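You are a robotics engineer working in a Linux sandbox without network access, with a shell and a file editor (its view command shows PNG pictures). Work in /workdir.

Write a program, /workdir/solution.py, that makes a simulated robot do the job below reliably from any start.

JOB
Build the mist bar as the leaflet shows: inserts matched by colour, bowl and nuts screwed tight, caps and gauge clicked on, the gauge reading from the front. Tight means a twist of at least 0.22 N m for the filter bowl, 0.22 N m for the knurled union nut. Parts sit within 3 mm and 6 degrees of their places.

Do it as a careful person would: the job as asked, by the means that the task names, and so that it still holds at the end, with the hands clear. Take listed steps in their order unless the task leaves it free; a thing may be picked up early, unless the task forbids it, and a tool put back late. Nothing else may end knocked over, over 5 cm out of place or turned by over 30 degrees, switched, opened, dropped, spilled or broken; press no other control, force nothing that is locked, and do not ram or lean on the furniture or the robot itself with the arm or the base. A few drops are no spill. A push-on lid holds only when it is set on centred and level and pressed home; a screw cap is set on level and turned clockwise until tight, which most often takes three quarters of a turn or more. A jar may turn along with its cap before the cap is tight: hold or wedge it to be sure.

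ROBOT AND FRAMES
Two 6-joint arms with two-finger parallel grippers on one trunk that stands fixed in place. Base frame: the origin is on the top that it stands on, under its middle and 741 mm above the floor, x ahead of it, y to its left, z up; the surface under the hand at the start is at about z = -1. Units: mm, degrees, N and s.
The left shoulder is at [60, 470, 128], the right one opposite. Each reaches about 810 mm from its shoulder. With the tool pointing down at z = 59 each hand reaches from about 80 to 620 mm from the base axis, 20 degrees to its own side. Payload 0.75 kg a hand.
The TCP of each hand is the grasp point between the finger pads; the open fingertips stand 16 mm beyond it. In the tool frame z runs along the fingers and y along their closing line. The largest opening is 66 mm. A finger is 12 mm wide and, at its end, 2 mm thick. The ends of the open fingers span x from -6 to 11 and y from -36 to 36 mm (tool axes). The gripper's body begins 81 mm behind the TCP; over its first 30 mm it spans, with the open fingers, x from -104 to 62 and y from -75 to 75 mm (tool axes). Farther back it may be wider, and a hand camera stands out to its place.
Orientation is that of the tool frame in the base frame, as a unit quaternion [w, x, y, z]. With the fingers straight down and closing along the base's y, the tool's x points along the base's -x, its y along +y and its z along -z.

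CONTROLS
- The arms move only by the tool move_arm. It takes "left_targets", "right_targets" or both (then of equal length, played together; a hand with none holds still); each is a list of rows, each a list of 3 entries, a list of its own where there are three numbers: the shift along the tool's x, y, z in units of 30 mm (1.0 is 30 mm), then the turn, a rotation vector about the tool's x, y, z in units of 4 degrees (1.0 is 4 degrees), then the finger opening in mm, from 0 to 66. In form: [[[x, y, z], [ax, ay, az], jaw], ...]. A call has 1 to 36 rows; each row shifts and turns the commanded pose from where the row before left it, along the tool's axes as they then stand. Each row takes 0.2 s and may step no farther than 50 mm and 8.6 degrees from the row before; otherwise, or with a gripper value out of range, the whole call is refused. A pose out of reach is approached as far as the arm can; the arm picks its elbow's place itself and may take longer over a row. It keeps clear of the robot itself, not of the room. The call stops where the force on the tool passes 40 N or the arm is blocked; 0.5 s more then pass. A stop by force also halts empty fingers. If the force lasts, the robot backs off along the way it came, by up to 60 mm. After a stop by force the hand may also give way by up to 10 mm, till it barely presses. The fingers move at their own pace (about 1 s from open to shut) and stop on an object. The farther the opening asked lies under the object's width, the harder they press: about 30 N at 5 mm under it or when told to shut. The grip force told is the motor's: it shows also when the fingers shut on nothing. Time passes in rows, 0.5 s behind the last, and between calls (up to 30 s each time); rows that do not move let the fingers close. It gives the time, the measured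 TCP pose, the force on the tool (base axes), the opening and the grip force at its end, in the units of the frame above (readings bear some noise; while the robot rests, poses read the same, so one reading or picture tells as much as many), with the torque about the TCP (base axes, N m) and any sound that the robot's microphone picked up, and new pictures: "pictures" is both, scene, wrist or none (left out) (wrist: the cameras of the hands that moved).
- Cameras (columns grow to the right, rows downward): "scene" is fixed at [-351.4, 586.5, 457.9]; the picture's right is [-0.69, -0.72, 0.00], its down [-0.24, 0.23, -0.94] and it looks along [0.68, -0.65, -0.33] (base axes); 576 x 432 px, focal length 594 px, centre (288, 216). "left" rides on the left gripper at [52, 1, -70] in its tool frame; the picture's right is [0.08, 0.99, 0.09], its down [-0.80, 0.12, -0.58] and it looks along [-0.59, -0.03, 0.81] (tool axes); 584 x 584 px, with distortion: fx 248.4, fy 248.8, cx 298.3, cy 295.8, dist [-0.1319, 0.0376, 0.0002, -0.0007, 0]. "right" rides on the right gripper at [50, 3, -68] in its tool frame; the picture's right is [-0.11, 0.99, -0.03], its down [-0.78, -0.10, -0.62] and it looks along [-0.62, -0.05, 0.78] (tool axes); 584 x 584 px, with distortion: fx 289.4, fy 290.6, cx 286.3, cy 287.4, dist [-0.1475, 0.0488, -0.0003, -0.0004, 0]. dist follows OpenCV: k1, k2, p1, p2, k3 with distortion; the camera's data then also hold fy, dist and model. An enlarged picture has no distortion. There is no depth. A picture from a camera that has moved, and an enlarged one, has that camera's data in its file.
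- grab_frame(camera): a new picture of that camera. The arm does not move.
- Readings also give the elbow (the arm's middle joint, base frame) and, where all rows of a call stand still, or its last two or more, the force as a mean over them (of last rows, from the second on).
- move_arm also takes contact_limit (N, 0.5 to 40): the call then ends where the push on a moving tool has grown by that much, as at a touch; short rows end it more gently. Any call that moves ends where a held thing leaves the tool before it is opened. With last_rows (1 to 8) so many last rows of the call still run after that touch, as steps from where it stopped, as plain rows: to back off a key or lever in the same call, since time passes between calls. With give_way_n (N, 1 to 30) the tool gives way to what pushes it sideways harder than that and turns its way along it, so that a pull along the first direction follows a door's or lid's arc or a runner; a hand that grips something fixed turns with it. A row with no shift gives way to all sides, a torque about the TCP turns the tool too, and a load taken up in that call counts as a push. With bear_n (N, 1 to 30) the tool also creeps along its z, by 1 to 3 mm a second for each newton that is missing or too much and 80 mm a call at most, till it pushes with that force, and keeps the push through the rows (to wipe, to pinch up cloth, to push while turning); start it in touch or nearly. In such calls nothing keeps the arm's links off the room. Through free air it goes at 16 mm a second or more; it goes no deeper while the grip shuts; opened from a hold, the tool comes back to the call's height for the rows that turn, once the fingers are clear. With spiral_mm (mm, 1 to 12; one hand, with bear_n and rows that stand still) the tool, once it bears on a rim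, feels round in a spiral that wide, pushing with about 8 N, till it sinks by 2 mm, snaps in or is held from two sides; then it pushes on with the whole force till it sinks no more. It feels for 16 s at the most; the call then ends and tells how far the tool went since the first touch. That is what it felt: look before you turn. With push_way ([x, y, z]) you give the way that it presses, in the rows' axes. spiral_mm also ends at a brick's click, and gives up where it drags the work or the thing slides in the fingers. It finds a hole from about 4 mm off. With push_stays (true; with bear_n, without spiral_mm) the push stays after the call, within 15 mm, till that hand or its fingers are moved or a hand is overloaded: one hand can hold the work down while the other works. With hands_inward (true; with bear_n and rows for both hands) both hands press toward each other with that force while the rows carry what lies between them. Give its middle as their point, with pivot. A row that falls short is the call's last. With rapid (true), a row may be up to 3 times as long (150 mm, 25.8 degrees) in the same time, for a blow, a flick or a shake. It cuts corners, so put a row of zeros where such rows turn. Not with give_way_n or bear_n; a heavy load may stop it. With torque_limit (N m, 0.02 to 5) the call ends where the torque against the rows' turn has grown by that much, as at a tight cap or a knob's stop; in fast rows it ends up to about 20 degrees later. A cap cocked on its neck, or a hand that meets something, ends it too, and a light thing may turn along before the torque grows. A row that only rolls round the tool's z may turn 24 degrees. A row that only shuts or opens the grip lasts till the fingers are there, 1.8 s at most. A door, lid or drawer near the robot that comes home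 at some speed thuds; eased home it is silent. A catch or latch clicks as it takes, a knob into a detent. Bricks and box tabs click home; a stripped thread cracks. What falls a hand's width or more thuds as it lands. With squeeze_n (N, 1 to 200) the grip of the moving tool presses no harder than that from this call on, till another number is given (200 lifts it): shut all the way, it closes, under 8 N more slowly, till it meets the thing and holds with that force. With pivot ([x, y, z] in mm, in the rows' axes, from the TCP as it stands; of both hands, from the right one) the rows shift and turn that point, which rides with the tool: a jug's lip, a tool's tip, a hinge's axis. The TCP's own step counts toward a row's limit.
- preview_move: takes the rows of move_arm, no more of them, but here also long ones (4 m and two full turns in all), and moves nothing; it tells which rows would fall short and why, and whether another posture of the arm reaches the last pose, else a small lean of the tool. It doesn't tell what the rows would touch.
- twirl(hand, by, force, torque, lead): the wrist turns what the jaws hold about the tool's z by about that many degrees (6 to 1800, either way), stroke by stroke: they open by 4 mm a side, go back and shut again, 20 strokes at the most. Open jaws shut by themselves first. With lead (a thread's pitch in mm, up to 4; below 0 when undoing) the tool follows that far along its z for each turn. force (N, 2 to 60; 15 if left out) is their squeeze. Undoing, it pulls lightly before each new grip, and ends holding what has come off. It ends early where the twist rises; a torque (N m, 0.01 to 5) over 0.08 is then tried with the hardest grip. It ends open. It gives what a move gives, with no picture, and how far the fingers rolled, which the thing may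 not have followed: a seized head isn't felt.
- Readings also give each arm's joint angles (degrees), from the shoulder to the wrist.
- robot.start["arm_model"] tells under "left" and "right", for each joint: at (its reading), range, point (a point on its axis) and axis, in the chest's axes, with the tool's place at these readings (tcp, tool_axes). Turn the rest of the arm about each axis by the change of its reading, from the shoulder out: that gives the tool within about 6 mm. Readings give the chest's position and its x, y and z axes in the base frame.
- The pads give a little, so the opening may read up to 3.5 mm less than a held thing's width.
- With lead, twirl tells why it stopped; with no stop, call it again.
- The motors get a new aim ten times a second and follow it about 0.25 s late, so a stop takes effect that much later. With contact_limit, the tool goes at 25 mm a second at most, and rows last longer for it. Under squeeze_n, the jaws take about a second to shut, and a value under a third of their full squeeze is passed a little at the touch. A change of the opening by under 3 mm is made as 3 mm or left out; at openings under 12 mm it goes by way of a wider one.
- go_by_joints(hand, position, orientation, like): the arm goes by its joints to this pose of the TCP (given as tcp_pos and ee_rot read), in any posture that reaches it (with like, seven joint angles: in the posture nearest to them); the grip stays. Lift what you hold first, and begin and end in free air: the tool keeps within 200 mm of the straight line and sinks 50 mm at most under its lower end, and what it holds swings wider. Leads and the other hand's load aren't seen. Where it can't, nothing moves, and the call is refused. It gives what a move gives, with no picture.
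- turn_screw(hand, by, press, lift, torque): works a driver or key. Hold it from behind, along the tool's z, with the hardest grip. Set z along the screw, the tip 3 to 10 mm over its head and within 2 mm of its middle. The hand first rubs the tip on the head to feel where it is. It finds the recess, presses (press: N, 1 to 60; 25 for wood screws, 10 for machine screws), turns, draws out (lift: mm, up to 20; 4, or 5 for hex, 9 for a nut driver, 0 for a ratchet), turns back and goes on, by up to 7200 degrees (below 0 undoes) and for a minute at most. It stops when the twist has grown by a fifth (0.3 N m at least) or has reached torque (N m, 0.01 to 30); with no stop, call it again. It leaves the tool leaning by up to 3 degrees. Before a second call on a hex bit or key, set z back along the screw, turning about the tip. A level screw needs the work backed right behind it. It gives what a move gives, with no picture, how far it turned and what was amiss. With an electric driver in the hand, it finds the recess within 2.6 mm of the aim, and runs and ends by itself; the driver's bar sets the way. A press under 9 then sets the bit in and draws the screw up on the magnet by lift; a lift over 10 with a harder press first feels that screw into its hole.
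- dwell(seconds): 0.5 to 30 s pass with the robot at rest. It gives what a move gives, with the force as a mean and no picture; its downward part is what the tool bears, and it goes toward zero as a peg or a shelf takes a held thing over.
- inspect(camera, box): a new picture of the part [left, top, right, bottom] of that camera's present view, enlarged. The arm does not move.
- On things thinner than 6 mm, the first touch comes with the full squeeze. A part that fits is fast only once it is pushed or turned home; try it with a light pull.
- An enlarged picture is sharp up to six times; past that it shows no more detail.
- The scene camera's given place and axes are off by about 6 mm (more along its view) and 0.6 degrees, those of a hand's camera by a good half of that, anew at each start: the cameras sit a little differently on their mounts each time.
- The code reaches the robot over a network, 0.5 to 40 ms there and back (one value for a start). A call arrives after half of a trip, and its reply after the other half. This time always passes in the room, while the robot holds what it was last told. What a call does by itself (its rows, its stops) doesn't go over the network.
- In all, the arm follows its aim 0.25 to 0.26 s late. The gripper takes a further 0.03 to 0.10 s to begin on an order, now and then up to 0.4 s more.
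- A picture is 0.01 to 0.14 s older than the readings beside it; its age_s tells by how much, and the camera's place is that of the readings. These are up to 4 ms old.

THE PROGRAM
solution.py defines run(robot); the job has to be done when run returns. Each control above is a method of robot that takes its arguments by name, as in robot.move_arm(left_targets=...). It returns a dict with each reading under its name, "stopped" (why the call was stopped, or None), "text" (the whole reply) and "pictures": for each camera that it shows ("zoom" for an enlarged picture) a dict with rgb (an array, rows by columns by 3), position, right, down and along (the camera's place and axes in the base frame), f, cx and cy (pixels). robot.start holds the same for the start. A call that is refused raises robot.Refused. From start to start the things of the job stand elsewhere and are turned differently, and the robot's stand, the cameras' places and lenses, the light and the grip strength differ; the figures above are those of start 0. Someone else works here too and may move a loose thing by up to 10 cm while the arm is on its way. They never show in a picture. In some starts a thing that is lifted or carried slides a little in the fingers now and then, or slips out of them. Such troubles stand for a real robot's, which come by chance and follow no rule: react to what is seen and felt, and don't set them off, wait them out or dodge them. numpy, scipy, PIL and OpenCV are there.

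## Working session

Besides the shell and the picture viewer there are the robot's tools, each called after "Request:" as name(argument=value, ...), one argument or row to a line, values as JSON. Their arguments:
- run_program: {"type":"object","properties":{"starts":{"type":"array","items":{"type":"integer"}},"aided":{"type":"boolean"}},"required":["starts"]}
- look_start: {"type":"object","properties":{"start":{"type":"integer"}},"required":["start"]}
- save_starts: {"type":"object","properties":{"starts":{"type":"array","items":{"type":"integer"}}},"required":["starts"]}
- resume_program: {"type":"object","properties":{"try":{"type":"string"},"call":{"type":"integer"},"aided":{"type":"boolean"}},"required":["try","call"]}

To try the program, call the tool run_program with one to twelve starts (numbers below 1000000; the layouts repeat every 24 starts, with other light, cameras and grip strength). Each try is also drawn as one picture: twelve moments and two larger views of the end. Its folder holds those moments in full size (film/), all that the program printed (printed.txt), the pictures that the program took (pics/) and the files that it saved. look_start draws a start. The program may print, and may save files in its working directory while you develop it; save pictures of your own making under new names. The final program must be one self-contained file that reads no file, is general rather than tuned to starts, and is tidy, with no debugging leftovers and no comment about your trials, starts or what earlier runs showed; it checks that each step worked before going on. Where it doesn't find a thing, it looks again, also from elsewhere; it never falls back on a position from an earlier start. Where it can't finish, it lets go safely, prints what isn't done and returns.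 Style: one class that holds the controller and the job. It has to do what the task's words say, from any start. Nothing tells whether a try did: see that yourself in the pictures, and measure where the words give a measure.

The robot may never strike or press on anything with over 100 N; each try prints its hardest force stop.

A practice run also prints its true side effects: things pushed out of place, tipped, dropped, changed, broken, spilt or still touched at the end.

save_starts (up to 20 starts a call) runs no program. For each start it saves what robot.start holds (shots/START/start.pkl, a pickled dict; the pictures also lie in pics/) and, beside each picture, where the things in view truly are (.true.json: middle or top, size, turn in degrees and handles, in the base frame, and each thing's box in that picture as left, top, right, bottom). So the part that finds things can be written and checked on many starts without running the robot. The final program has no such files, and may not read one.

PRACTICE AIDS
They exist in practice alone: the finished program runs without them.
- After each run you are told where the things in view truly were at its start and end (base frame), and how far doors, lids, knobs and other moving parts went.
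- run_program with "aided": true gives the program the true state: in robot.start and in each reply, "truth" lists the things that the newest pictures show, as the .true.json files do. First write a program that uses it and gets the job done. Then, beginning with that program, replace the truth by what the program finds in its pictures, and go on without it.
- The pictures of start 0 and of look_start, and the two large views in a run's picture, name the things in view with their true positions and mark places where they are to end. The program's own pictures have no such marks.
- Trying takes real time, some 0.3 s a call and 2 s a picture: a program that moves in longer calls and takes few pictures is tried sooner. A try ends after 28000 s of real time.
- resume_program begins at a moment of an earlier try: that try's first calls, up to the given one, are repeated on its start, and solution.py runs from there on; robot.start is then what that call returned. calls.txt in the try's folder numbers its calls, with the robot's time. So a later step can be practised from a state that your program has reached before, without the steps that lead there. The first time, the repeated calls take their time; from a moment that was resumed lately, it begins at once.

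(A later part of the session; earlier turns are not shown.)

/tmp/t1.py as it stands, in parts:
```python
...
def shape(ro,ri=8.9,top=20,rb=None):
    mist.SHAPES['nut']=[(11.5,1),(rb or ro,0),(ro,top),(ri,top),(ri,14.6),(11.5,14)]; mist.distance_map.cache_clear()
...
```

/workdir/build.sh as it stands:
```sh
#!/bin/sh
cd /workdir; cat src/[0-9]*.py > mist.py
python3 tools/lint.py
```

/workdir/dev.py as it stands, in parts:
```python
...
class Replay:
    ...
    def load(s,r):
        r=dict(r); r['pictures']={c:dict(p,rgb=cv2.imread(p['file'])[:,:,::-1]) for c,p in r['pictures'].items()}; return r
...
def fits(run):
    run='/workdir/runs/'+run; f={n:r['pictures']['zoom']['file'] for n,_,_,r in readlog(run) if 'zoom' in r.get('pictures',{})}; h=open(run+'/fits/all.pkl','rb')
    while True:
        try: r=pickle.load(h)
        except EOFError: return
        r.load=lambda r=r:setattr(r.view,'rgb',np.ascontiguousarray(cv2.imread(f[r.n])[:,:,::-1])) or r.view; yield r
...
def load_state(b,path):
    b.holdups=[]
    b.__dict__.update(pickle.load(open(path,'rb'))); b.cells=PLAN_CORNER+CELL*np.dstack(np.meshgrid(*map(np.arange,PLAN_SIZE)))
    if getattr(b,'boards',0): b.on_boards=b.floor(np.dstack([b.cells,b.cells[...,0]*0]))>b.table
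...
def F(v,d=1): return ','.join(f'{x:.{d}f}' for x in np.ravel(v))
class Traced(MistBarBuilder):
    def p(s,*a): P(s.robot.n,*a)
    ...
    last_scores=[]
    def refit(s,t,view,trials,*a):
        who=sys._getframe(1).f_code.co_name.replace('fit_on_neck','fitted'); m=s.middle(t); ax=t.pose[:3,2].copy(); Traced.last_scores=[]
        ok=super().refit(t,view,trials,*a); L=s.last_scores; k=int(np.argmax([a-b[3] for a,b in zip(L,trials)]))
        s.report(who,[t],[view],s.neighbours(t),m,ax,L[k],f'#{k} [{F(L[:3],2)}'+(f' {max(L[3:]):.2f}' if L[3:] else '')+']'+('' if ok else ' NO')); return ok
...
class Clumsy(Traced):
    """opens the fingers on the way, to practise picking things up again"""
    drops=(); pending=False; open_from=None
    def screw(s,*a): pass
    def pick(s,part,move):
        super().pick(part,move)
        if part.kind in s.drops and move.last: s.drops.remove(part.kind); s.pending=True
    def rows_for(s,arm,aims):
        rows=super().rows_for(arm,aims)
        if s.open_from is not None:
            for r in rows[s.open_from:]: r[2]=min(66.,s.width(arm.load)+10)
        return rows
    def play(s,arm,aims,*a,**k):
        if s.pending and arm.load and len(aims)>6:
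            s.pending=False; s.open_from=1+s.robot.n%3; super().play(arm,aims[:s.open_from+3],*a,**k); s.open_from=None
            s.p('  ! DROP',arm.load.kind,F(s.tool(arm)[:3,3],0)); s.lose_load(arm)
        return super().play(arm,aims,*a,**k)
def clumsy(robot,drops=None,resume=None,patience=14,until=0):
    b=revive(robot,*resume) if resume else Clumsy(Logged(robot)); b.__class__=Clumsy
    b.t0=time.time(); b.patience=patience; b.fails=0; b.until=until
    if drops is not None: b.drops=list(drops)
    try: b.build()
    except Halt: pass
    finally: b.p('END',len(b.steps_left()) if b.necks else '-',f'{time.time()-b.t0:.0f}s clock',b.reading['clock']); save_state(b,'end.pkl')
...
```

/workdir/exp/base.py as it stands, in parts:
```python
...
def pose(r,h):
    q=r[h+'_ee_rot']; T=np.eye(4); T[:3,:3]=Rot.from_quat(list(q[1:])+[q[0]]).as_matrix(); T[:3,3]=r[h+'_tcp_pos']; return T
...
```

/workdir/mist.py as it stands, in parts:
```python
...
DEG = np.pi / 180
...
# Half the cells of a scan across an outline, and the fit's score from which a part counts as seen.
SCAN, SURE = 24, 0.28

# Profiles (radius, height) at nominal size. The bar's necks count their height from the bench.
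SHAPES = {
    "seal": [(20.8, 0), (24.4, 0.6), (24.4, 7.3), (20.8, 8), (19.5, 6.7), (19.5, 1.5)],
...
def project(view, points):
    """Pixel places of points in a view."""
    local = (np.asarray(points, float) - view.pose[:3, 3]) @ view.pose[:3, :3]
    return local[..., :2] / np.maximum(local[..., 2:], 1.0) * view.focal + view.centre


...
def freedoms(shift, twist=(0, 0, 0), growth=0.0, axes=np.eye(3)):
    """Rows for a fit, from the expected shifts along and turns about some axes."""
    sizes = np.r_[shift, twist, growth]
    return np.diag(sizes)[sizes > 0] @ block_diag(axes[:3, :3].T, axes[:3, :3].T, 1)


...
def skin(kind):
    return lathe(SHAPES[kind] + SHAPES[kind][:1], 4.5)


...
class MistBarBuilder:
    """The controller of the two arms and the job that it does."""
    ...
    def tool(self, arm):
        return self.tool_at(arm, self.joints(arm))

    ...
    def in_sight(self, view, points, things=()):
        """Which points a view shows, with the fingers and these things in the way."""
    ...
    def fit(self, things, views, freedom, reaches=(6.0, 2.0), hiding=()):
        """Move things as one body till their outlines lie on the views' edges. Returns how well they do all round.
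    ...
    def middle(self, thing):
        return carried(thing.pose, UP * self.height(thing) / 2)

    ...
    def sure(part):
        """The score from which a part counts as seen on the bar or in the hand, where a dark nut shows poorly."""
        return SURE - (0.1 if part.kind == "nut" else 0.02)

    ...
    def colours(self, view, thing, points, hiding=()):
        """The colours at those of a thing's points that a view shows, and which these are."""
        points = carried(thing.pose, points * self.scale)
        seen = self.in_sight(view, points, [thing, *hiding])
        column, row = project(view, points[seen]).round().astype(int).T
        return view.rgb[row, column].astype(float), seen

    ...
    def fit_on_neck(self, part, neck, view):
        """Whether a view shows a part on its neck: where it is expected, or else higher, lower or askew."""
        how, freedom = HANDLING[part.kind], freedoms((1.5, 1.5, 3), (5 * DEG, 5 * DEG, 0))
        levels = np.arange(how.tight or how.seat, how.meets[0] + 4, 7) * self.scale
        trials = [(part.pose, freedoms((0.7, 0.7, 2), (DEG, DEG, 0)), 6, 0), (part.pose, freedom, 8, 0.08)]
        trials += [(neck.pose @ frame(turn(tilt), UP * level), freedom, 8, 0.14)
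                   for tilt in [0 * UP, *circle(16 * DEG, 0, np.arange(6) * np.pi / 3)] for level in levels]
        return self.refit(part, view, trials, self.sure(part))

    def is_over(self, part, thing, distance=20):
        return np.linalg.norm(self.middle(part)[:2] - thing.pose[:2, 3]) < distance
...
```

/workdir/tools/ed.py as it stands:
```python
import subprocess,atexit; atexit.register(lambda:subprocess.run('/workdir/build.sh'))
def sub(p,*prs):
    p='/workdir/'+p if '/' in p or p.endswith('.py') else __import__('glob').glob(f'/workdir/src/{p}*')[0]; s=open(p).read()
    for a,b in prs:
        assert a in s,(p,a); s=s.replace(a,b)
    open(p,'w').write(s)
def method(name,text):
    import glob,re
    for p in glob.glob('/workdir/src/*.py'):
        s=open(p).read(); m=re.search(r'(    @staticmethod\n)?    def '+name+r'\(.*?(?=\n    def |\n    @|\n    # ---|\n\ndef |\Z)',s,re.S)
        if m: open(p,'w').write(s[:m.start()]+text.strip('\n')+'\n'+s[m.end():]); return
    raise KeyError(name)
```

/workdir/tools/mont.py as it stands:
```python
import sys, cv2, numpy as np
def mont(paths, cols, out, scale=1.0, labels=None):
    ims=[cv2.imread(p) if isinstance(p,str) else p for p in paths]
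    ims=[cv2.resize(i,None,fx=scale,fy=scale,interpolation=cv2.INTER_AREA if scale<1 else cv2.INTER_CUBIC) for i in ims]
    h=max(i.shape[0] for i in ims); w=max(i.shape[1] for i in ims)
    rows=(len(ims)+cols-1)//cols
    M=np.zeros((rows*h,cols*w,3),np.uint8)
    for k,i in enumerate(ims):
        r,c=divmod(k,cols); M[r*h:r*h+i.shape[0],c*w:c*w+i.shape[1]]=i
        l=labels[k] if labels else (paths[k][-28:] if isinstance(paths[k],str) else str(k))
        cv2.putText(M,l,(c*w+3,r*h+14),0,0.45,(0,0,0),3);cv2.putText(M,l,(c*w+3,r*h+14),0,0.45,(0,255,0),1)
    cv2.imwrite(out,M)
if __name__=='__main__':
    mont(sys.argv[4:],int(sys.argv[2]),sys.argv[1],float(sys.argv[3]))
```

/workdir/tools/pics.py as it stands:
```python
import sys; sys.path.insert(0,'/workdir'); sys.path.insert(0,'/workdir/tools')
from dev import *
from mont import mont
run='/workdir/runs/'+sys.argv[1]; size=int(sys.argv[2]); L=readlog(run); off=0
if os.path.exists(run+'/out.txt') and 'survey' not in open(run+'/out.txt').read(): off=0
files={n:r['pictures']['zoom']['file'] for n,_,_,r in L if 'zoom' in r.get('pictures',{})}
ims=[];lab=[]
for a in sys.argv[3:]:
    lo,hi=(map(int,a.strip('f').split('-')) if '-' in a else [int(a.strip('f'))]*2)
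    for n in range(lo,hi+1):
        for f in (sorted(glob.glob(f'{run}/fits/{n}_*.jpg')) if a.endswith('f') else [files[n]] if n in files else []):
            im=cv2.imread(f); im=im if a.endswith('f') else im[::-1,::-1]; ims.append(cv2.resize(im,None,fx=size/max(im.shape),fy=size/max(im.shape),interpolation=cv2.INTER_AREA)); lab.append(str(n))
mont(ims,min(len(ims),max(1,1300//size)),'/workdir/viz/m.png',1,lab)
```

```bash
cd /workdir && python3 - <<'E'
import sys,re; sys.path.insert(0,'tools')
from ed import *
sub('80',('''        return self.refit(part, view, trials, self.sure(part))

    def is_over''','''        shows = self.refit(part, view, trials, self.sure(part))
        return shows and (part.kind != "nut" or self.is_darker(view, part, neck.parts[-1]))

    def is_over'''),
('''    def refit(''','''    def is_darker(self, view, nut, riser):
        """Whether a nut's place is clearly darker than its riser, as its outline also suits the bare port."""
        dark, light = (np.median(self.colours(view, part, skin(part.kind), [other])[0].max(1))
                       for part, other in permutations((nut, riser)))
        return dark < 0.68 * light

    def refit('''))
sub('dev.py',('s.open_from=1+s.robot.n%3;','s.open_from=max(1,len(aims)-4-s.robot.n%4) if s.late else 1+s.robot.n%3;'),
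('drops=(); pending','late=False; drops=(); pending'),('def clumsy(robot,drops=None,','def clumsy(robot,drops=None,late=False,'),('    if drops is not None: b.drops','    b.late=late\n    if drops is not None: b.drops'))
E
cat > solution.py <<'E'
import sys; sys.path.insert(0,'/workdir')
from dev import *
def run(robot): clumsy(robot,['seal','screen','insert','riser','nut','nut','cap','gauge'],late=True,patience=20)
E
grep -h "left the tool" runs/0[3-6]*/out.txt | wc -l; grep -B2 "left the tool" runs/0[3-6]*/out.txt | grep grip | cut -c1-40
```

```text
7
runs/032_start0/out.txt-585   grip nut 0
runs/046_start40/out.txt-1306   grip gau
runs/066_start112/out.txt-74   grip seal
```

Request:
run_program(
  starts=[126,127,128,129],
)

```text
start 126: the program ran to its end; ended at 1758 s after 926 calls; force stops 0; side effects: mb nut2 on the floor; mb nut1 was dropped, not set down; picture: runs/070_start126/film.png
truly, at the start (base frame, mm): filter seal middle [215.0, 345.0, 14.0], turned -40.0 degrees; filter screen middle [433.0, 72.0, 19.0], turned 25.0 degrees; flow insert middle [64.0, -228.0, 14.0], turned -179.0 degrees; riser tube middle [440.0, 16.0, 24.0], turned 151.0 degrees; flow insert middle [130.0, -132.0, 14.0], turned -1.0 degrees; riser tube middle [280.0, -407.0, 24.0], turned 39.0 degrees; flow insert middle [97.0, -180.0, 14.0], turned 125.0 degrees; riser tube middle [395.0, -242.0, 24.0], turned -71.0 degrees; filter bowl middle [288.0, 466.0, 20.0], turned 66.0 degrees; pressure gauge middle [352.0, 269.0, 9.0], turned -81.0 degrees; knurled union nut middle [232.0, -198.0, 10.0], turned 154.0 degrees; mist cap middle [172.0, -167.0, 10.0], turned 140.0 degrees; knurled union nut middle [182.0, -255.0, 10.0], turned 37.0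 degrees; mist cap middle [155.0, -204.0, 10.0], turned 51.0 degrees; knurled union nut middle [147.0, -290.0, 10.0], turned -75.0 degrees; mist cap middle [124.0, -262.0, 10.0], turned -33.0 degrees
truly, at the end (base frame, mm): filter seal middle [278.0, 143.0, 43.0], turned -85.0 degrees; filter screen middle [278.0, 143.0, 68.0], turned -111.0 degrees; riser tube middle [267.0, 18.0, 88.0], turned 165.0 degrees; riser tube middle [258.0, -100.0, 88.0], turned 80.0 degrees; flow insert middle [258.0, -100.0, 54.0], turned 103.0 degrees; riser tube middle [263.0, -41.0, 88.0], turned -30.0 degrees; filter bowl middle [278.0, 143.0, 81.0], turned 13.0 degrees; pressure gauge middle [352.0, 269.0, 9.0], turned -81.0 degrees; knurled union nut middle [232.0, -198.0, 10.0], turned 154.0 degrees; mist cap middle [172.0, -167.0, 10.0], turned 140.0 degrees; knurled union nut middle [263.0, -41.0, 58.0], turned 47.0 degrees; mist cap middle [155.0, -204.0, 10.0], turned 51.0 degrees; mist cap middle [124.0, -262.0, 10.0], turned -33.0 degrees; filter parts board middle [272.0, 343.0, 5.0], turned -50.0 degrees; outlet parts board middle [164.0, -227.0, 1.0], turned -125.0 degrees
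Setback: the seal slipped out of the fingers
Setback: the seal doesn't sit between the fingers as planned
Setback: the seal slipped out of the fingers
Setback: the screen slipped out of the fingers
Setback: the insert slipped out of the fingers
Setback: the left hand is held up on its way
Setback: the riser slipped out of the fingers
Setback: the nut slipped out of the fingers
Setback: the nut can't be taken where it was seen
Setback: the nut isn't where it was seen
Setback: the nut isn't where it was seen
Setback: the nut can't be taken where it was seen
Setback: the nut slipped out of the fingers
Setback: the nut isn't where it was seen
Setback: the nut can't be taken where it was seen
Given up: the nut can't be taken where it was seen. Not fitted: nut, nut, nut, cap, cap, cap, gauge.

start 127: the program ran to its end; ended at 1936 s after 983 calls; force stops 0; side effects: none; picture: runs/070_start127/film.png
truly, at the start (base frame, mm): filter seal middle [232.0, 440.0, 23.0], turned -88.0 degrees; flow insert middle [62.0, -212.0, 23.0], turned -56.0 degrees; riser tube middle [387.0, -180.0, 33.0], turned 7.0 degrees; riser tube middle [319.0, -6.0, 33.0], turned -87.0 degrees; flow insert middle [90.0, -160.0, 23.0], turned -146.0 degrees; filter bowl middle [317.0, 418.0, 32.0], turned 92.0 degrees; pressure gauge middle [331.0, 281.0, 18.0], turned 14.0 degrees; knurled union nut middle [238.0, -158.0, 19.0], turned 111.0 degrees; mist cap middle [111.0, -251.0, 19.0], turned 80.0 degrees; leaflet middle [541.0, -31.0, 133.0], turned -94.0 degrees; outlet parts board middle [163.0, -200.0, 9.0], turned -119.0 degrees; filter parts board middle [273.0, 400.0, 14.0], turned -91.0 degrees
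truly, at the end (base frame, mm): filter seal middle [190.0, 190.0, 52.0], turned -126.0 degrees; riser tube middle [187.0, 3.0, 98.0], turned 41.0 degrees; riser tube middle [188.0, 63.0, 98.0], turned -143.0 degrees; riser tube middle [186.0, -58.0, 98.0], turned -145.0 degrees; filter bowl middle [191.0, 190.0, 92.0], turned -57.0 degrees; pressure gauge middle [331.0, 281.0, 18.0], turned 14.0 degrees; knurled union nut middle [297.0, -97.0, 14.0], turned 21.0 degrees; mist cap middle [164.0, -147.0, 19.0], turned 2.0 degrees; knurled union nut middle [186.0, -207.0, 19.0], turned 158.0 degrees; mist cap middle [128.0, -189.0, 19.0], turned -56.0 degrees; knurled union nut middle [188.0, 63.0, 69.0], turned 80.0 degrees; mist cap middle [111.0, -251.0, 19.0], turned 80.0 degrees; filter parts board middle [275.0, 402.0, 14.0], turned -91.0 degrees
Setback: the seal slipped out of the fingers
Setback: the screen slipped out of the fingers
Setback: the insert slipped out of the fingers
Setback: the riser slipped out of the fingers
Setback: the riser doesn't go home
Setback: the nut slipped out of the fingers
Setback: the nut isn't where it was seen
Setback: the nut slipped out of the fingers
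Setback: the nut isn't where it was seen
Setback: the nut can't be taken where it was seen
Setback: the nut isn't felt between the fingers
Setback: the nut can't be taken where it was seen
Setback: the nut can't be taken where it was seen
Setback: the nut isn't felt between the fingers
Setback: the nut isn't where it was seen
Setback: the nut can't be taken where it was seen
Setback: the nut can't be taken where it was seen
Setback: the nut isn't where it was seen
Given up: the nut isn't where it was seen. Not fitted: nut, nut, cap, cap, cap, gauge.

start 128: the program ran to its end; ended at 995 s after 545 calls; force stops 0; side effects: none; picture: runs/070_start128/film.png
truly, at the start (base frame, mm): filter seal middle [299.0, 279.0, 22.0], turned -73.0 degrees; filter screen middle [22.0, 155.0, 28.0], turned -39.0 degrees; flow insert middle [171.0, -364.0, 22.0], turned 145.0 degrees; riser tube middle [384.0, 32.0, 33.0], turned -137.0 degrees; flow insert middle [135.0, -251.0, 22.0], turned -126.0 degrees; riser tube middle [100.0, -89.0, 33.0], turned 147.0 degrees; flow insert middle [162.0, -304.0, 22.0], turned 117.0 degrees; riser tube middle [394.0, -327.0, 33.0], turned -133.0 degrees; filter bowl middle [440.0, 415.0, 22.0], turned 109.0 degrees; pressure gauge middle [388.0, 201.0, 35.0], turned 74.0 degrees; knurled union nut middle [281.0, -233.0, 17.0], turned 166.0 degrees; mist cap middle [199.0, -237.0, 18.0], turned -116.0 degrees; knurled union nut middle [267.0, -290.0, 17.0], turned -74.0 degrees; mist cap middle [225.0, -294.0, 18.0], turned -27.0 degrees; knurled union nut middle [280.0, -349.0, 17.0], turned -82.0 degrees; mist cap middle [218.0, -360.0, 18.0], turned -26.0 degrees
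truly, at the end (base frame, mm): filter seal middle [235.0, 171.0, 52.0], turned -140.0 degrees; flow insert middle [439.0, -119.0, 8.0], turned 9.0 degrees; riser tube middle [384.0, 32.0, 33.0], turned -137.0 degrees; flow insert middle [135.0, -251.0, 22.0], turned -126.0 degrees; riser tube middle [100.0, -89.0, 33.0], turned 147.0 degrees; flow insert middle [162.0, -303.0, 22.0], turned 117.0 degrees; riser tube middle [394.0, -327.0, 33.0], turned -133.0 degrees; filter bowl middle [235.0, 170.0, 94.0], turned -159.0 degrees; pressure gauge middle [387.0, 202.0, 35.0], turned 74.0 degrees; knurled union nut middle [281.0, -233.0, 17.0], turned 166.0 degrees; mist cap middle [199.0, -237.0, 18.0], turned -116.0 degrees; knurled union nut middle [267.0, -289.0, 17.0], turned -74.0 degrees; mist cap middle [225.0, -293.0, 18.0], turned -27.0 degrees; knurled union nut middle [280.0, -348.0, 17.0], turned -82.0 degrees; mist cap middle [218.0, -360.0, 18.0], turned -26.0 degrees; outlet parts board middle [247.0, -289.0, 8.0], turned -81.0 degrees
Setback: the seal slipped out of the fingers
Setback: the screen slipped out of the fingers
Setback: the insert slipped out of the fingers
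Setback: a insert isn't found
Setback: a insert isn't found
Given up: a insert isn't found. Not fitted: insert, insert, insert, riser, riser, riser, nut, nut, nut, cap, cap, cap, gauge.

start 129: the program ran to its end; ended at 1694 s after 1088 calls; force stops 0; side effects: none; picture: runs/070_start129/film.png
truly, at the start (base frame, mm): filter seal middle [147.0, 302.0, 20.0], turned 91.0 degrees; filter screen middle [355.0, 233.0, 26.0], turned -75.0 degrees; flow insert middle [205.0, -365.0, 20.0], turned 113.0 degrees; riser tube middle [169.0, -201.0, 32.0], turned -129.0 degrees; flow insert middle [215.0, -242.0, 20.0], turned -125.0 degrees; riser tube middle [346.0, 99.0, 32.0], turned 113.0 degrees; flow insert middle [222.0, -328.0, 20.0], turned -165.0 degrees; riser tube middle [112.0, -320.0, 32.0], turned -49.0 degrees; filter bowl middle [240.0, 301.0, 30.0], turned 88.0 degrees; pressure gauge middle [262.0, 217.0, 25.0], turned -156.0 degrees; knurled union nut middle [316.0, -249.0, 16.0], turned -16.0 degrees; mist cap middle [265.0, -251.0, 17.0], turned -51.0 degrees; knurled union nut middle [310.0, -300.0, 16.0], turned -59.0 degrees; mist cap middle [270.0, -309.0, 17.0], turned 145.0 degrees; knurled union nut middle [311.0, -382.0, 16.0], turned 130.0 degrees; mist cap middle [266.0, -370.0, 17.0], turned 47.0 degrees
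truly, at the end (base frame, mm): filter seal middle [230.0, 99.0, 51.0], turned -164.0 degrees; filter screen middle [230.0, 100.0, 78.0], turned 153.0 degrees; riser tube middle [238.0, -97.0, 99.0], turned -131.0 degrees; riser tube middle [235.0, -33.0, 99.0], turned 131.0 degrees; riser tube middle [241.0, -160.0, 99.0], turned -43.0 degrees; filter bowl middle [230.0, 99.0, 91.0], turned -2.0 degrees; pressure gauge middle [233.0, 30.0, 68.0], turned -87.0 degrees; knurled union nut middle [235.0, -33.0, 66.0], turned -95.0 degrees; mist cap middle [235.0, -33.0, 135.0], turned 33.0 degrees; knurled union nut middle [241.0, -160.0, 66.0], turned 171.0 degrees; outlet parts board middle [297.0, -310.0, 6.0], turned -95.0 degrees; filter parts board middle [201.0, 275.0, 11.0], turned -72.0 degrees
Setback: the seal slipped out of the fingers
Setback: the screen slipped out of the fingers
Setback: the screen isn't where it was seen
Setback: the insert slipped out of the fingers
Setback: the riser slipped out of the fingers
Setback: the nut slipped out of the fingers
Setback: the nut slipped out of the fingers
Setback: the cap slipped out of the fingers
Setback: the gauge slipped out of the fingers
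The mist bar is built.
```

```bash
cd /workdir; awk '/DROP nut/{c++} c>=2' runs/070_start127/out.txt | grep -v "recovered\|STEP\|neck port\|fitted" | awk '{ if ($2=="confirm"||$2=="locate") print $1,$2,$4,$10,$11,$NF; else print }' | cut -c1-110 | head -70; awk '/DROP ins/{c++} c>=1' runs/070_start128/out.txt | grep "DROP\|confirm" | awk '{print $1,$2,$4,$5,$10,$11,$NF}' | head -12
```

```text
778   ! DROP nut 202,30,176
778 SETBACK RuntimeError('the nut slipped out of the fingers')
792 stock 1 missing [] ['nut 257,19,7 t180']
792   plan right -135 300,-105,14 27s
795 locate 0.40 256.4,20.4,18.8 #0 [0.40,0.24]
801   shut 0.0 33.7
803   grip nut 0.45 d -0.5,-0.5,0.7 r 0.1,0.3 at 256.8,21.5,63.4 #0 [0.45,0.45,0.44]
805   grip nut 0.35 d 0.1,-0.0,-0.5 r 0.0,-0.3 at 298.5,-105.2,48.4 #0 [0.35,0.35,0.35]
810   press 4.8/3 0.7/3 0.3/7 0.4/8 0.5/-3 xy -0.8,0.3
812   plan right 48 296,24,-1 10s
815 locate 0.30 299.7,-109.5,13.0 #0 0.39]
815   plan right 90 291,-116,14 25s
817 locate 0.25 299.7,-109.5,13.0 #0 NO
817 SETBACK RuntimeError("the nut isn't where it was seen")
824 stock 1 missing [] ['nut 156,-86,17 t90']
824 SETBACK RuntimeError("the nut can't be taken where it was seen")
832 confirm 0.41 188.2,-93.8,21.6 #2 0.49]
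832 stock 1 missing [] ['nut 184,-102,20 t99']
832   plan right 0  0s
834 locate 0.51 162.5,-275.6,9.2 #0 [0.51,0.25]
838   shut 0.0 33.0
840   grip nut 0.49 d 0.0,-0.5,-0.2 r 0.5,0.3 at 164.0,-275.7,56.0 #0 [0.49,0.49,0.49]
844   sight_neck riser 0.50 d 0.1,0.0,0.0 r -0.1,0.2 at 185.2,62.8,64.6 
845   grip nut 0.43 d -0.1,-0.0,0.1 r 0.0,-0.1 at 172.2,40.6,153.7 #0 [0.43,0.43,0.43]
848   grip nut 0.42 d 0.0,-0.0,-0.0 r 0.0,0.2 at 184.7,63.3,135.6 #0 [0.42,0.42,0.42]
856   unsettled pass_onto -0.9,-1.4,-0.9 -0.5,0.2,0.1 F 4,14,2
860   press 9.5/2 5.7/5 3.1/4 0.1/4 -2.1/1 xy 0.3,-1.1
868   press 32.4/3 20.2/3 8.7/2 -6.6/2 -6.7/-1 xy -0.8,-0.6
872   plan right -60 291,104,14 26s
874 locate 0.59 184.6,-99.6,27.0 #3 0.59]
874   plan right -90 274,-109,14 35s
876 locate 0.57 185.1,-98.5,26.3 #0 [0.57,0.43]
883   shut -30.4 25.2
883 SETBACK RuntimeError("the nut isn't felt between the fingers")
893 confirm 0.48 168.0,-82.3,19.7 #5 0.49]
893 stock 1 missing [] ['nut 163,-91,18 t100']
893 SETBACK RuntimeError("the nut can't be taken where it was seen")
902 confirm 0.47 191.3,-96.0,25.2 #2 0.47]
902 stock 1 missing [] ['nut 187,-105,24 t99']
902 SETBACK RuntimeError("the nut can't be taken where it was seen")
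910 confirm 0.49 190.6,-98.1,38.2 #12 0.49]
910 stock 1 missing [] ['nut 186,-107,37 t99']
910   plan right -90 274,-109,14 20s
912 locate 0.47 189.0,-102.1,39.7 #0 [0.47,0.21]
912   plan right -90 274,-109,14 20s
914 locate 0.52 187.9,-103.3,37.0 #0 [0.52,0.27]
920   shut -30.4 24.9
920 SETBACK RuntimeError("the nut isn't felt between the fingers")
930 confirm 0.47 166.3,-83.4,28.8 #18 0.47]
930 stock 1 missing [] ['nut 162,-92,27 t100']
930   plan right -48 291,104,14 20s
932 locate 0.04 166.3,-83.4,28.8 #0 NO
932 SETBACK RuntimeError("the nut isn't where it was seen")
939 stock 1 missing ['nut'] []
947 confirm 0.47 135.9,-62.2,4.2 #9 0.47]
947 stock 1 missing [] ['nut 131,-71,2 t100']
947 SETBACK RuntimeError("the nut can't be taken where it was seen")
954 stock 1 missing ['nut'] []
960 stock 1 missing ['nut'] []
969 confirm 0.55 228.0,130.7,8.8 #5 0.55]
969 stock 1 missing [] ['nut 218,131,8 t96']
969 SETBACK RuntimeError("the nut can't be taken where it was seen")
978 confirm 0.56 227.0,131.2,15.7 #17 0.56]
978 stock 1 missing [] ['nut 217,131,15 t96']
978   plan left 135 300,105,14 22s
981 locate 0.03 227.0,131.2,15.7 #0 NO
981 SETBACK RuntimeError("the nut isn't where it was seen")
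983 END 6 1859s clock 1935.5
319 ! insert 240,41,130   240,41,130
343 confirm 0.42 d 423.1,-127.9,5.0 #8 NO
352 confirm 0.16 d 249.9,151.3,1.4 #6 NO
367 confirm 0.41 d 428.5,-127.1,-2.6 #7 NO
369 confirm 0.20 d 420.2,-118.7,1.6 #9 NO
385 confirm 0.42 d 422.4,-127.7,5.1 #8 NO
399 confirm 0.38 d 424.6,-125.9,1.0 #8 NO
455 confirm 0.40 d 425.2,-129.3,14.5 #8 NO
489 confirm 0.41 d 422.4,-127.1,5.6 #8 NO
503 confirm 0.40 d 425.6,-126.0,0.7 #1 NO
```

```bash
cd /workdir && grep "^815\|^817" runs/070_start127/out.txt | cut -c1-150;  grep "^343\|^385" runs/070_start128/out.txt | cut -c1-150; python3 tools/pics.py 070_start127 260 815 815f 817 817f 832f 874 874f 969f; cp viz/m.png viz/a.png; python3 tools/pics.py 070_start128 260 343 343f 367 367f 503f;  python3 - <<'E'
import cv2,numpy as np
a,b=cv2.imread('viz/a.png'),cv2.imread('viz/m.png'); w=max(a.shape[1],b.shape[1])
cv2.imwrite('viz/m.png',np.vstack([np.pad(x,((0,0),(0,w-x.shape[1]),(0,0))) for x in(a,b)]))
E
```

```text
815   locate nut 0.30 d 1.4,0.6,5.7 r -0.3,9.1 at 299.7,-109.5,13.0 #0 [0.30,0.29,0.40 0.39]
815   plan right 90 291,-116,14 25s
817   locate nut 0.25 d 0.0,0.0,0.0 r 0.0,0.0 at 299.7,-109.5,13.0 #0 [0.25,0.13,0.20 0.27] NO
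817 SETBACK RuntimeError("the nut isn't where it was seen")
343   confirm insert 0.42 d 0.0,0.0,0.0 r 0.0,0.0 at 423.1,-127.9,5.0 #8 [0.08,0.41,0.12 0.42] NO
343 stock 1 missing ['insert'] []
385   confirm insert 0.42 d 0.0,0.0,0.0 r 0.0,0.0 at 422.4,-127.7,5.1 #8 [0.07,0.06,0.13 0.42] NO
385 stock 1 missing ['insert'] []
```

View /workdir/viz/m.png

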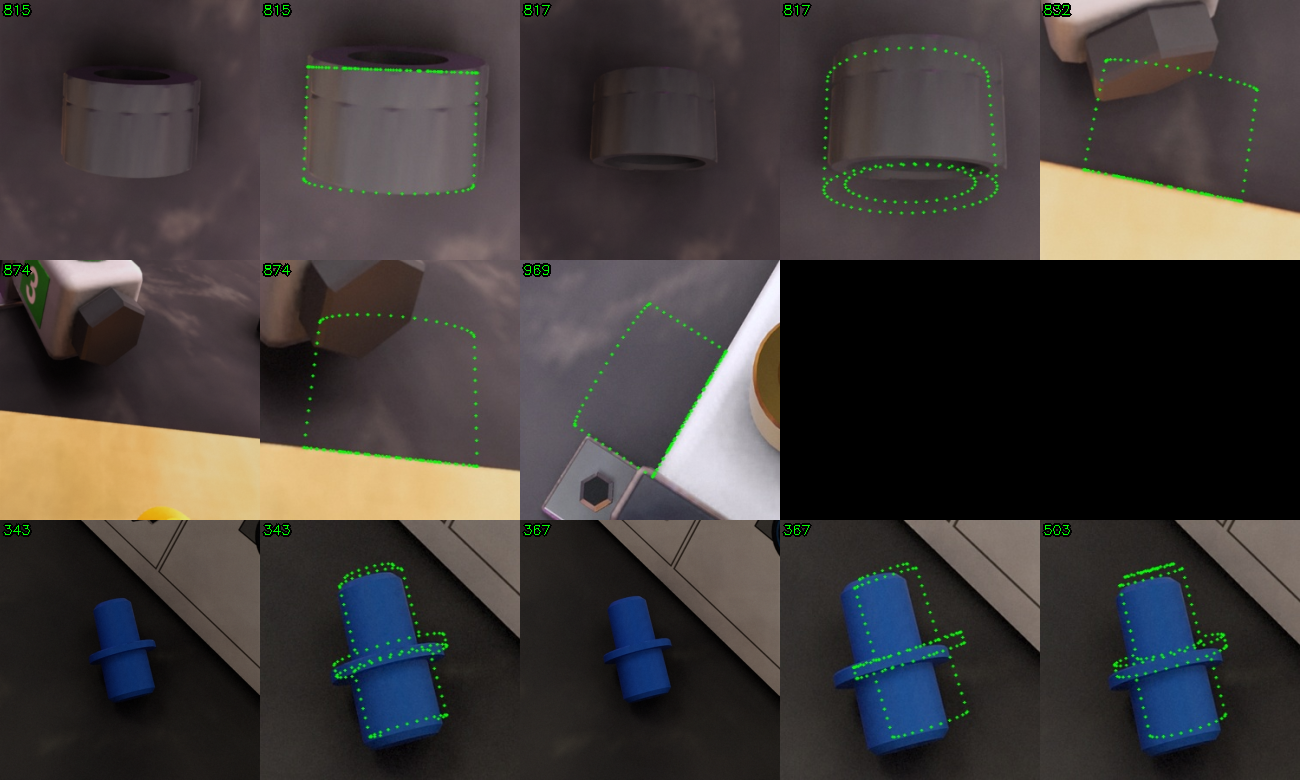

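```bash
cd /workdir && sed -n '/def outline/,/def free_mask/p' src/50_outline.py | head -50;  sed -n '/def edge_scans/,$p' src/50_outline.py; sed -n '132,160p' src/60_search.py
```

```text
    def edge_scans(self, view, points, tangents, reach):
        """The edge strength across a line at each point, and how many cells it moves as the point moves a mm."""
        pixels = project(view, points)
        along = unit(project(view, points + 0.1 * tangents) - pixels)
        across = along[:, ::-1] * (1, -1)
        cell = max(0.3, reach / SCAN * view.focal / np.linalg.norm(points.mean(0) - view.pose[:3, 3]))
        blur = max(0.8, 0.8 * cell)
        scan = pixels[:, None] + across[:, None] * np.arange(-SCAN, SCAN + 1)[:, None] * cell
        step = max(1.5, 1.5 * blur)
        (left, top), (right, bottom) = np.maximum([scan.min((0, 1)) - 4 * step, scan.max((0, 1)) + 4 * step], 0).astype(int)
        image = cv2.GaussianBlur(np.sqrt(view.rgb[top:bottom, left:right].astype(np.float32) + 8), (0, 0), blur)
        scan -= left, top

        def tone(ahead, aside):
            where = (scan + (ahead * across + aside * along)[:, None] * step).astype(np.float32)
            return cv2.remap(image, where, None, cv2.INTER_LINEAR, borderMode=cv2.BORDER_REPLICATE)

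        a, b, c, d = tone(1, 1.5), tone(1, -1.5), tone(-1, 1.5), tone(-1, -1.5)
        change = np.maximum(0, np.linalg.norm(a + b - c - d, axis=2) - 0.7 * np.linalg.norm(a - b + c - d, axis=2)) / 2
        peak = cv2.dilate(change, np.ones((1, 2 * int(2.5 * step / cell) + 1)))
        strength = change ** 2 / (peak + 0.4) ** 2
        strength[:, [0, -1]] = strength.mean()
        slope = [((project(view, points + 0.1 * axis) - pixels) * across).sum(1) for axis in np.eye(3)]
        return strength, np.array(slope).T * 10 / cell

    def best_change(self, strength, slope):
        """The change, in units of its expected size, that lays most points on edges; and each point's score there."""
        def scores(changes):
            place = np.clip(changes.astype(np.float32) @ slope.T + SCAN, 0, 2 * SCAN - 0.01)
            cell = place.astype(int)
            low, high = flat[cell + rows], flat[cell + rows + 1]
            return low + (high - low) * (place - cell) - 0.004 * (changes ** 2).sum(1, keepdims=True)

        flat, rows = strength.ravel(), np.arange(len(strength)) * strength.shape[1]
        slope, size = slope.astype(np.float32), slope.shape[1]
        spread = np.linalg.cholesky(np.linalg.inv(slope.T @ slope / len(slope) / SCAN ** 2 + np.eye(size) / 9))
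        best = np.zeros((1, size))
        for width, count, keep in ((0.4, 1500, 12), (0.15, 600, 6), (0.07, 300, 3), (0.04, 200, 1), (0.02, 150, 1),
                                   (0.01, 100, 1), (0.004, 100, 1)):
            throws = best[np.arange(count) % len(best)] + self.dice[:count, :size] @ spread.T * width
            changes = np.vstack([best, throws])
            best = changes[np.argsort(-scores(changes).mean(1))[:keep]]
        return best[0], scores(best)[0]

    def fit(self, things, views, freedom, reaches=(6.0, 2.0), hiding=()):
        """Move things as one body till their outlines lie on the views' edges. Returns how well they do all round.

        Each row of freedom is a shift, a turn about the first thing's middle and a growth, at its expected size.
        """
        for reach in reaches:
            middle, scans = self.middle(things[0]), []
            for view in views:
                points, tangents = map(np.vstack, zip(*[self.creases(thing, view.pose[:3, 3]) for thing in things]))
                seen = self.in_sight(view, points, [*things, *hiding, *view.held])
                if seen.sum() >= 12:
                    scans.append((points[seen] - middle, *self.edge_scans(view, points[seen], tangents[seen], reach)))
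            if not scans:
                return 0.0
            stride = 1 + sum(len(scan[0]) for scan in scans) // 500
            lever, strength, slope = (np.vstack(column)[::stride] for column in zip(*scans))
            slope = np.c_[slope, np.cross(lever, slope), (lever * slope).sum(1)]
            change, scores = self.best_change(strength, slope @ freedom.T)
            change = change @ freedom
            rotation, growth = turn(change[3:6]), 1 + change[6]
            for thing in things:
                origin = middle + change[:3] + rotation @ (thing.pose[:3, 3] - middle) * growth
                thing.pose = frame(rotation @ thing.pose[:3, :3], origin)
            self.scale *= growth
        halves = np.argsort(lever @ circle(1, 0, SPINS[::3]).T, 0)[:len(lever) // 2]
        return float(min(scores.mean(), 1.6 * scores[halves].mean(0).min()))

    def height(self, thing):
        return max(z for _, z in SHAPES[thing.kind]) * self.scale

    def radius(self, thing):
        return max(r for r, _ in SHAPES[thing.kind]) * self.scale

    def middle(self, thing):
        return carried(thing.pose, UP * self.height(thing) / 2)
    def guesses(self, views, region, kind, tone, tilt):
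        """Parts at the places of a region where the views agree on the right tone in the right shape."""
        lying = 0 < tilt < np.pi
        level = self.middle(self.resting(kind, tone, tilt, 0, np.zeros(3)))[2] if tilt else TELLTALE[kind] * self.scale
        best, choices = np.zeros(region.shape), np.zeros(region.shape + (2,))
        for support in np.array([0, BOARD_TOP, HOLDER_TOP][:3 if kind in ("seal", "gauge") else 2]) * self.scale:
            tones = self.tone_map(views, tone, support + level)
            likely = region * (0.6 + 0.4 * (self.on_boards == (support > 0)))
            if (kind, tilt) == ("cap", 0):
                likely *= 0.4 + 2 * self.tone_map(views, "dot", support + 21 * self.scale)
            for yaw in np.arange(0, np.pi, np.pi / 10) if lying else [0]:
                answer = cv2.filter2D(tones, -1, stencil(kind, self.scale, tilt, yaw)) * likely
                choices[answer > best], best = (support, yaw), np.maximum(best, answer)
        turns = 1 if not lying else 2 if kind in ("riser", "screen") else 8
        for cell, extra in product(peaks(best, 5 if tilt else 20 if kind == "cap" else 8, 0.08), range(turns)):
            support, yaw = choices[cell]
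            guess = self.resting(kind, tone, tilt, yaw + extra * 2 * np.pi / turns, self.cell_place(*cell, support))
            guess.likeness = min(0.8, best[cell])
            yield guess

    def overlap(self, a, b):
        """Whether two things claim the same room."""
        for one, another in ((a, b), (b, a)):
            axis = carried(another.pose, np.outer(np.linspace(0.1, 0.9, 5), UP) * self.height(another))
            x, y, z = carried(inverse(one.pose), axis).T
            near = np.hypot(x, y) < self.radius(one) + 0.4 * self.radius(another)
            if np.any(near & (z > -3) & (z < self.height(one) + 3)):
                return True
        return False
```

```bash
cd /workdir && sed -n '1,/def distance_to/p' src/50_outline.py | head -40; sed -n '1,/^def skin/p' src/20_shape.py | head -40
```

```text
    # ------------------------------------------------------------------ outlines

    def distance_to(self, thing, points):


@lru_cache(None)
def distance_map(kind):
    """Signed distance from a shape's surface, by height (from -20) and radius, eight cells to the mm."""
    solid = np.zeros((960, 400), np.uint8)
    cv2.fillPoly(solid, [((np.array(SHAPES[kind]) + (0, 20)) * 8).round().astype(np.int32)], 1)
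    return (cv2.distanceTransform(1 - solid, cv2.DIST_L2, 5) - cv2.distanceTransform(solid, cv2.DIST_L2, 5)) / 8


def circle(radius, height, angles):
    return np.stack(np.broadcast_arrays(radius * np.cos(angles), radius * np.sin(angles), height), -1)


def box_corners(low, high):
    return np.array(list(product(*zip(low, high))), float)


def box_surface(low, high, spacing):
    marks = [np.linspace(a, b, int((b - a) / spacing) + 2) for a, b in zip(low, high)]
    points = np.stack(np.meshgrid(*marks), -1).reshape(-1, 3)
    return points[((points == low) | (points == high)).any(1)]


def lathe(profile, spacing):
    """Points on the surface that a profile of radii and heights sweeps."""
    corners = np.array(profile, float)
    marks = np.vstack([np.linspace(a, b, int(np.linalg.norm(b - a) / spacing) + 2)[1:]
                       for a, b in zip(corners[:-1], corners[1:])])
    return np.vstack([circle(r, z, np.linspace(0, 2 * np.pi, int(6.3 * r / spacing) + 2)[1:]) for r, z in marks])


@lru_cache(None)
def skin(kind):
```

```bash
cd /workdir && sed -n '4,/def in_sight/p' src/50_outline.py
```

```text
    def distance_to(self, thing, points):
        local = (points - thing.pose[:3, 3]) @ thing.pose[:3, :3] * (8 / self.scale)
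        row = np.clip(local[..., 2] + 160.5, 0, 959).astype(int)
        column = np.minimum(np.hypot(local[..., 0], local[..., 1]) + 0.5, 399).astype(int)
        return distance_map(thing.kind)[row, column] * self.scale

    def creases(self, thing, eye):
        """Points on a thing's rims and on its silhouette from an eye, and the directions of these lines."""
        profile = np.array(SHAPES[thing.kind]) * self.scale
        x, y, z = carried(inverse(thing.pose), eye)
        points, tangents = [], []
        for (r0, z0), (r1, z1) in zip(profile, np.roll(profile, -1, 0)):
            if r0 > 0:
                angles = np.linspace(0, 2 * np.pi, int(8 + 2.5 * r0), endpoint=False)
                points.append(circle(r0, z0, angles))
                tangents.append(circle(1, 0, angles + np.pi / 2))
            cosine = (r0 + (r1 - r0) * (z - z0) / (z1 - z0)) / (np.hypot(x, y) + 1e-6) if z1 > z0 + 1.5 else 1
            for side in (-1, 1) if abs(cosine) < 1 else ():
                low, high = circle(np.r_[r0, r1], np.r_[z0, z1], np.arctan2(y, x) + side * np.arccos(cosine))
                points.append(np.linspace(low, high, int(3 + (z1 - z0) / 2))[1:-1])
                tangents.append(np.tile(unit(high - low), (len(points[-1]), 1)))
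        return carried(thing.pose, np.vstack(points)), np.vstack(tangents) @ thing.pose[:3, :3].T

    def free_mask(self, view):
        """The part of a view that the hand's own fingers leave free."""
        if not hasattr(view, "free"):
            view.free = np.zeros(view.rgb.shape[:2], np.uint8)
            view.free[3:-3, 3:-3] = 1
            for side in (-1, 1):
                pixels = project(view, carried(view.tool, finger_corners(view.jaw, side)))
                pixels = pixels.clip(-9999, 9999).astype(np.int32)
                for k in range(len(FINGER) - 1):
                    cv2.fillConvexPoly(view.free, cv2.convexHull(pixels[k:k + 2].reshape(-1, 2)), 0)
        return view.free

    def in_sight(self, view, points, things=()):
```

```bash
cd /workdir && cp mist.py state/mist_070.py && python3 - <<'E'
import sys,re; sys.path.insert(0,'tools')
from ed import *
sub('50',('''                seen = self.in_sight(view, points, [*things, *hiding, *view.held])
                if seen.sum() >= 12:
''','''                seen = np.flatnonzero(self.in_sight(view, points, [*things, *hiding, *view.held]))
                spots = project(view, points[seen]) * np.linalg.norm(middle - view.pose[:3, 3]) / view.focal
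                seen = seen[np.unique(spots // OUTLINE_SPACING, axis=0, return_index=True)[1]]
                if len(seen) >= 12:
'''))
sub('00',('SCAN, SURE = 24, 0.28\n','''SCAN, SURE = 24, 0.28
# Outline points that a picture shows closer together than this count once, as on a rim that is seen edge on.
OUTLINE_SPACING = 1.5
'''))
E
cat > tools/t_thin.py <<'E'
import sys; sys.path.insert(0,'/workdir')
from dev import *
import mist, collections, multiprocessing as mp
def one(run):
    out=[]
    b=MistBarBuilder.__new__(MistBarBuilder); load_state(b,f'/workdir/runs/{run}/end.pkl')
    for k,r in enumerate(fits(run)):
        t=r.things[0]; lying=abs(t.pose[2,2])<.9
        if r.score<.18 or (k%5 and not lying and r.who!='confirm'): continue
        b.scale=r.scale; v=r.load(); res=[]
        for sp in(1e-4,1.0,1.5,2.0):
            mist.OUTLINE_SPACING=sp; T=[Record(kind=x.kind,pose=x.pose.copy()) for x in r.things]
            s=b.fit(T,[v],freedoms((1,1,1),(DEG,DEG,0)),(3,1.3),r.hiding); d=(b.middle(T[0])-b.middle(t))@v.tool[:3,:3]; res.append((s,np.hypot(*d[:2]),abs(d[2])))
        out.append((run,r.n,r.who,t.kind,lying,np.array(res),b.middle(t)))
    return out
if __name__=='__main__':
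    runs=[r.split('/')[-3] for r in sorted(glob.glob('/workdir/runs/0[4-7]*/fits/all.pkl'))]
    with mp.Pool(2) as p: R=sum(p.map(one,runs),[])
    pickle.dump(R,open('/workdir/state/thin.pkl','wb'))
    S=collections.defaultdict(list)
    for x in R:
        if x[2]!='confirm' and not x[0].startswith('069'): S[x[3],x[4]].append(x[5])
    for k in sorted(S):
        v=np.array(S[k]); print(k,len(v),'p3',F(np.percentile(v[:,:,0],3,0),2),'med',F(np.median(v[:,:,0],0),2),'xy95',F(np.percentile(v[:,:,1],95,0),2),'z95',F(np.percentile(v[:,:,2],95,0),2))
    for x in R:
        if x[0]=='070_start127' and x[3]=='nut' and x[4]: print(x[1],x[2],F(x[5][:,0],2),end=' | ')
E
time python3 tools/t_thin.py
```

```text
('bowl', np.False_) 56 p3 0.39,0.40,0.41,0.41 med 0.55,0.55,0.56,0.56 xy95 0.04,0.04,0.06,0.12 z95 0.05,0.05,0.05,0.09
('bowl', np.True_) 98 p3 0.21,0.23,0.24,0.26 med 0.60,0.61,0.61,0.62 xy95 0.05,0.09,0.10,0.13 z95 0.03,0.08,0.14,0.14
('cap', np.False_) 131 p3 0.45,0.43,0.43,0.43 med 0.67,0.66,0.66,0.66 xy95 0.06,0.06,0.09,0.10 z95 0.27,0.18,0.20,0.18
('cap', np.True_) 4 p3 0.54,0.54,0.54,0.56 med 0.60,0.59,0.59,0.60 xy95 0.00,0.10,0.00,0.21 z95 0.00,0.25,0.00,0.39
('filter', np.False_) 69 p3 0.25,0.22,0.20,0.18 med 0.48,0.49,0.49,0.50 xy95 1.10,1.41,1.45,1.22 z95 4.68,4.72,5.00,5.38
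('gauge', np.False_) 63 p3 0.36,0.38,0.39,0.38 med 0.61,0.61,0.61,0.60 xy95 0.10,0.10,0.13,0.13 z95 0.15,0.15,0.15,0.19
('gauge', np.True_) 15 p3 0.32,0.34,0.35,0.36 med 0.40,0.40,0.40,0.43 xy95 0.04,0.04,0.12,0.26 z95 0.01,0.01,0.15,0.60
('insert', np.False_) 151 p3 0.36,0.36,0.38,0.36 med 0.53,0.53,0.54,0.53 xy95 0.13,0.10,0.11,0.11 z95 0.41,0.56,0.56,0.56
('insert', np.True_) 53 p3 0.41,0.41,0.41,0.40 med 0.51,0.51,0.50,0.49 xy95 0.17,0.21,0.32,0.39 z95 0.34,0.44,0.59,1.02
('nut', np.False_) 161 p3 0.24,0.23,0.23,0.24 med 0.46,0.47,0.48,0.48 xy95 0.13,0.22,0.33,0.44 z95 0.18,0.42,0.38,0.72
('nut', np.True_) 20 p3 0.07,0.08,0.06,0.03 med 0.47,0.38,0.37,0.35 xy95 1.26,1.28,1.30,1.49 z95 0.42,0.73,0.67,0.48
('port', np.False_) 234 p3 0.29,0.27,0.26,0.27 med 0.41,0.41,0.42,0.43 xy95 0.85,0.88,0.81,0.90 z95 1.70,1.63,1.84,1.88
('riser', np.False_) 170 p3 0.33,0.29,0.27,0.26 med 0.53,0.53,0.54,0.55 xy95 0.12,0.13,0.18,0.19 z95 0.38,0.41,0.50,0.40
('riser', np.True_) 27 p3 0.41,0.43,0.44,0.44 med 0.55,0.56,0.57,0.60 xy95 0.08,0.14,0.32,0.71 z95 0.20,0.31,0.64,0.85
('screen', np.False_) 59 p3 0.08,0.08,0.07,0.08 med 0.54,0.55,0.57,0.57 xy95 0.84,0.53,0.48,0.65 z95 0.83,0.72,0.78,0.78
('screen', np.True_) 19 p3 0.32,0.32,0.32,0.31 med 0.44,0.47,0.47,0.47 xy95 0.11,0.11,0.19,0.16 z95 0.23,0.37,0.35,0.46
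('seal', np.False_) 70 p3 0.28,0.26,0.27,0.27 med 0.65,0.66,0.66,0.66 xy95 0.47,0.52,0.49,0.50 z95 0.39,0.67,0.52,0.64
('seal', np.True_) 1 p3 0.67,0.67,0.67,0.67 med 0.67,0.67,0.67,0.67 xy95 0.08,0.00,0.00,0.00 z95 0.08,0.00,0.00,0.00
('socket', np.False_) 9 p3 0.51,0.51,0.50,0.50 med 0.56,0.55,0.55,0.55 xy95 0.34,0.31,0.25,0.26 z95 0.34,0.37,0.32,0.33
708 confirm 0.52,0.24,0.11,0.02 | 734 measure_grip 0.36,0.35,0.34,0.35 | 745 locate 0.40,0.40,0.40,0.42 | 753 measure_grip 0.52,0.53,0.54,0.54 | 805 measure_grip 0.35,0.36,0.35,0.35 | 815 locate 0.31,0.28,0.31,0.31 | 817 locate 0.10,0.10,0.09,0.08 | 832 confirm 0.45,0.07,0.05,0.06 | 874 locate 0.59,0.46,0.40,0.35 | 876 locate 0.57,0.42,0.38,0.33 | 893 confirm 0.47,0.11,0.05,0.05 | 902 confirm 0.45,0.08,0.06,0.04 | 910 confirm 0.48,0.09,0.06,0.07 | 912 locate 0.47,0.12,0.05,0.04 | 914 locate 0.53,0.24,0.08,0.08 | 930 confirm 0.48,0.07,0.02,0.03 | 947 confirm 0.46,0.06,0.04,0.04 | 969 confirm 0.55,0.19,0.11,0.02 | 978 confirm 0.56,0.27,0.12,0.09 | 
real	1m44.719s
user	3m1.063s
sys	0m2.423s
```

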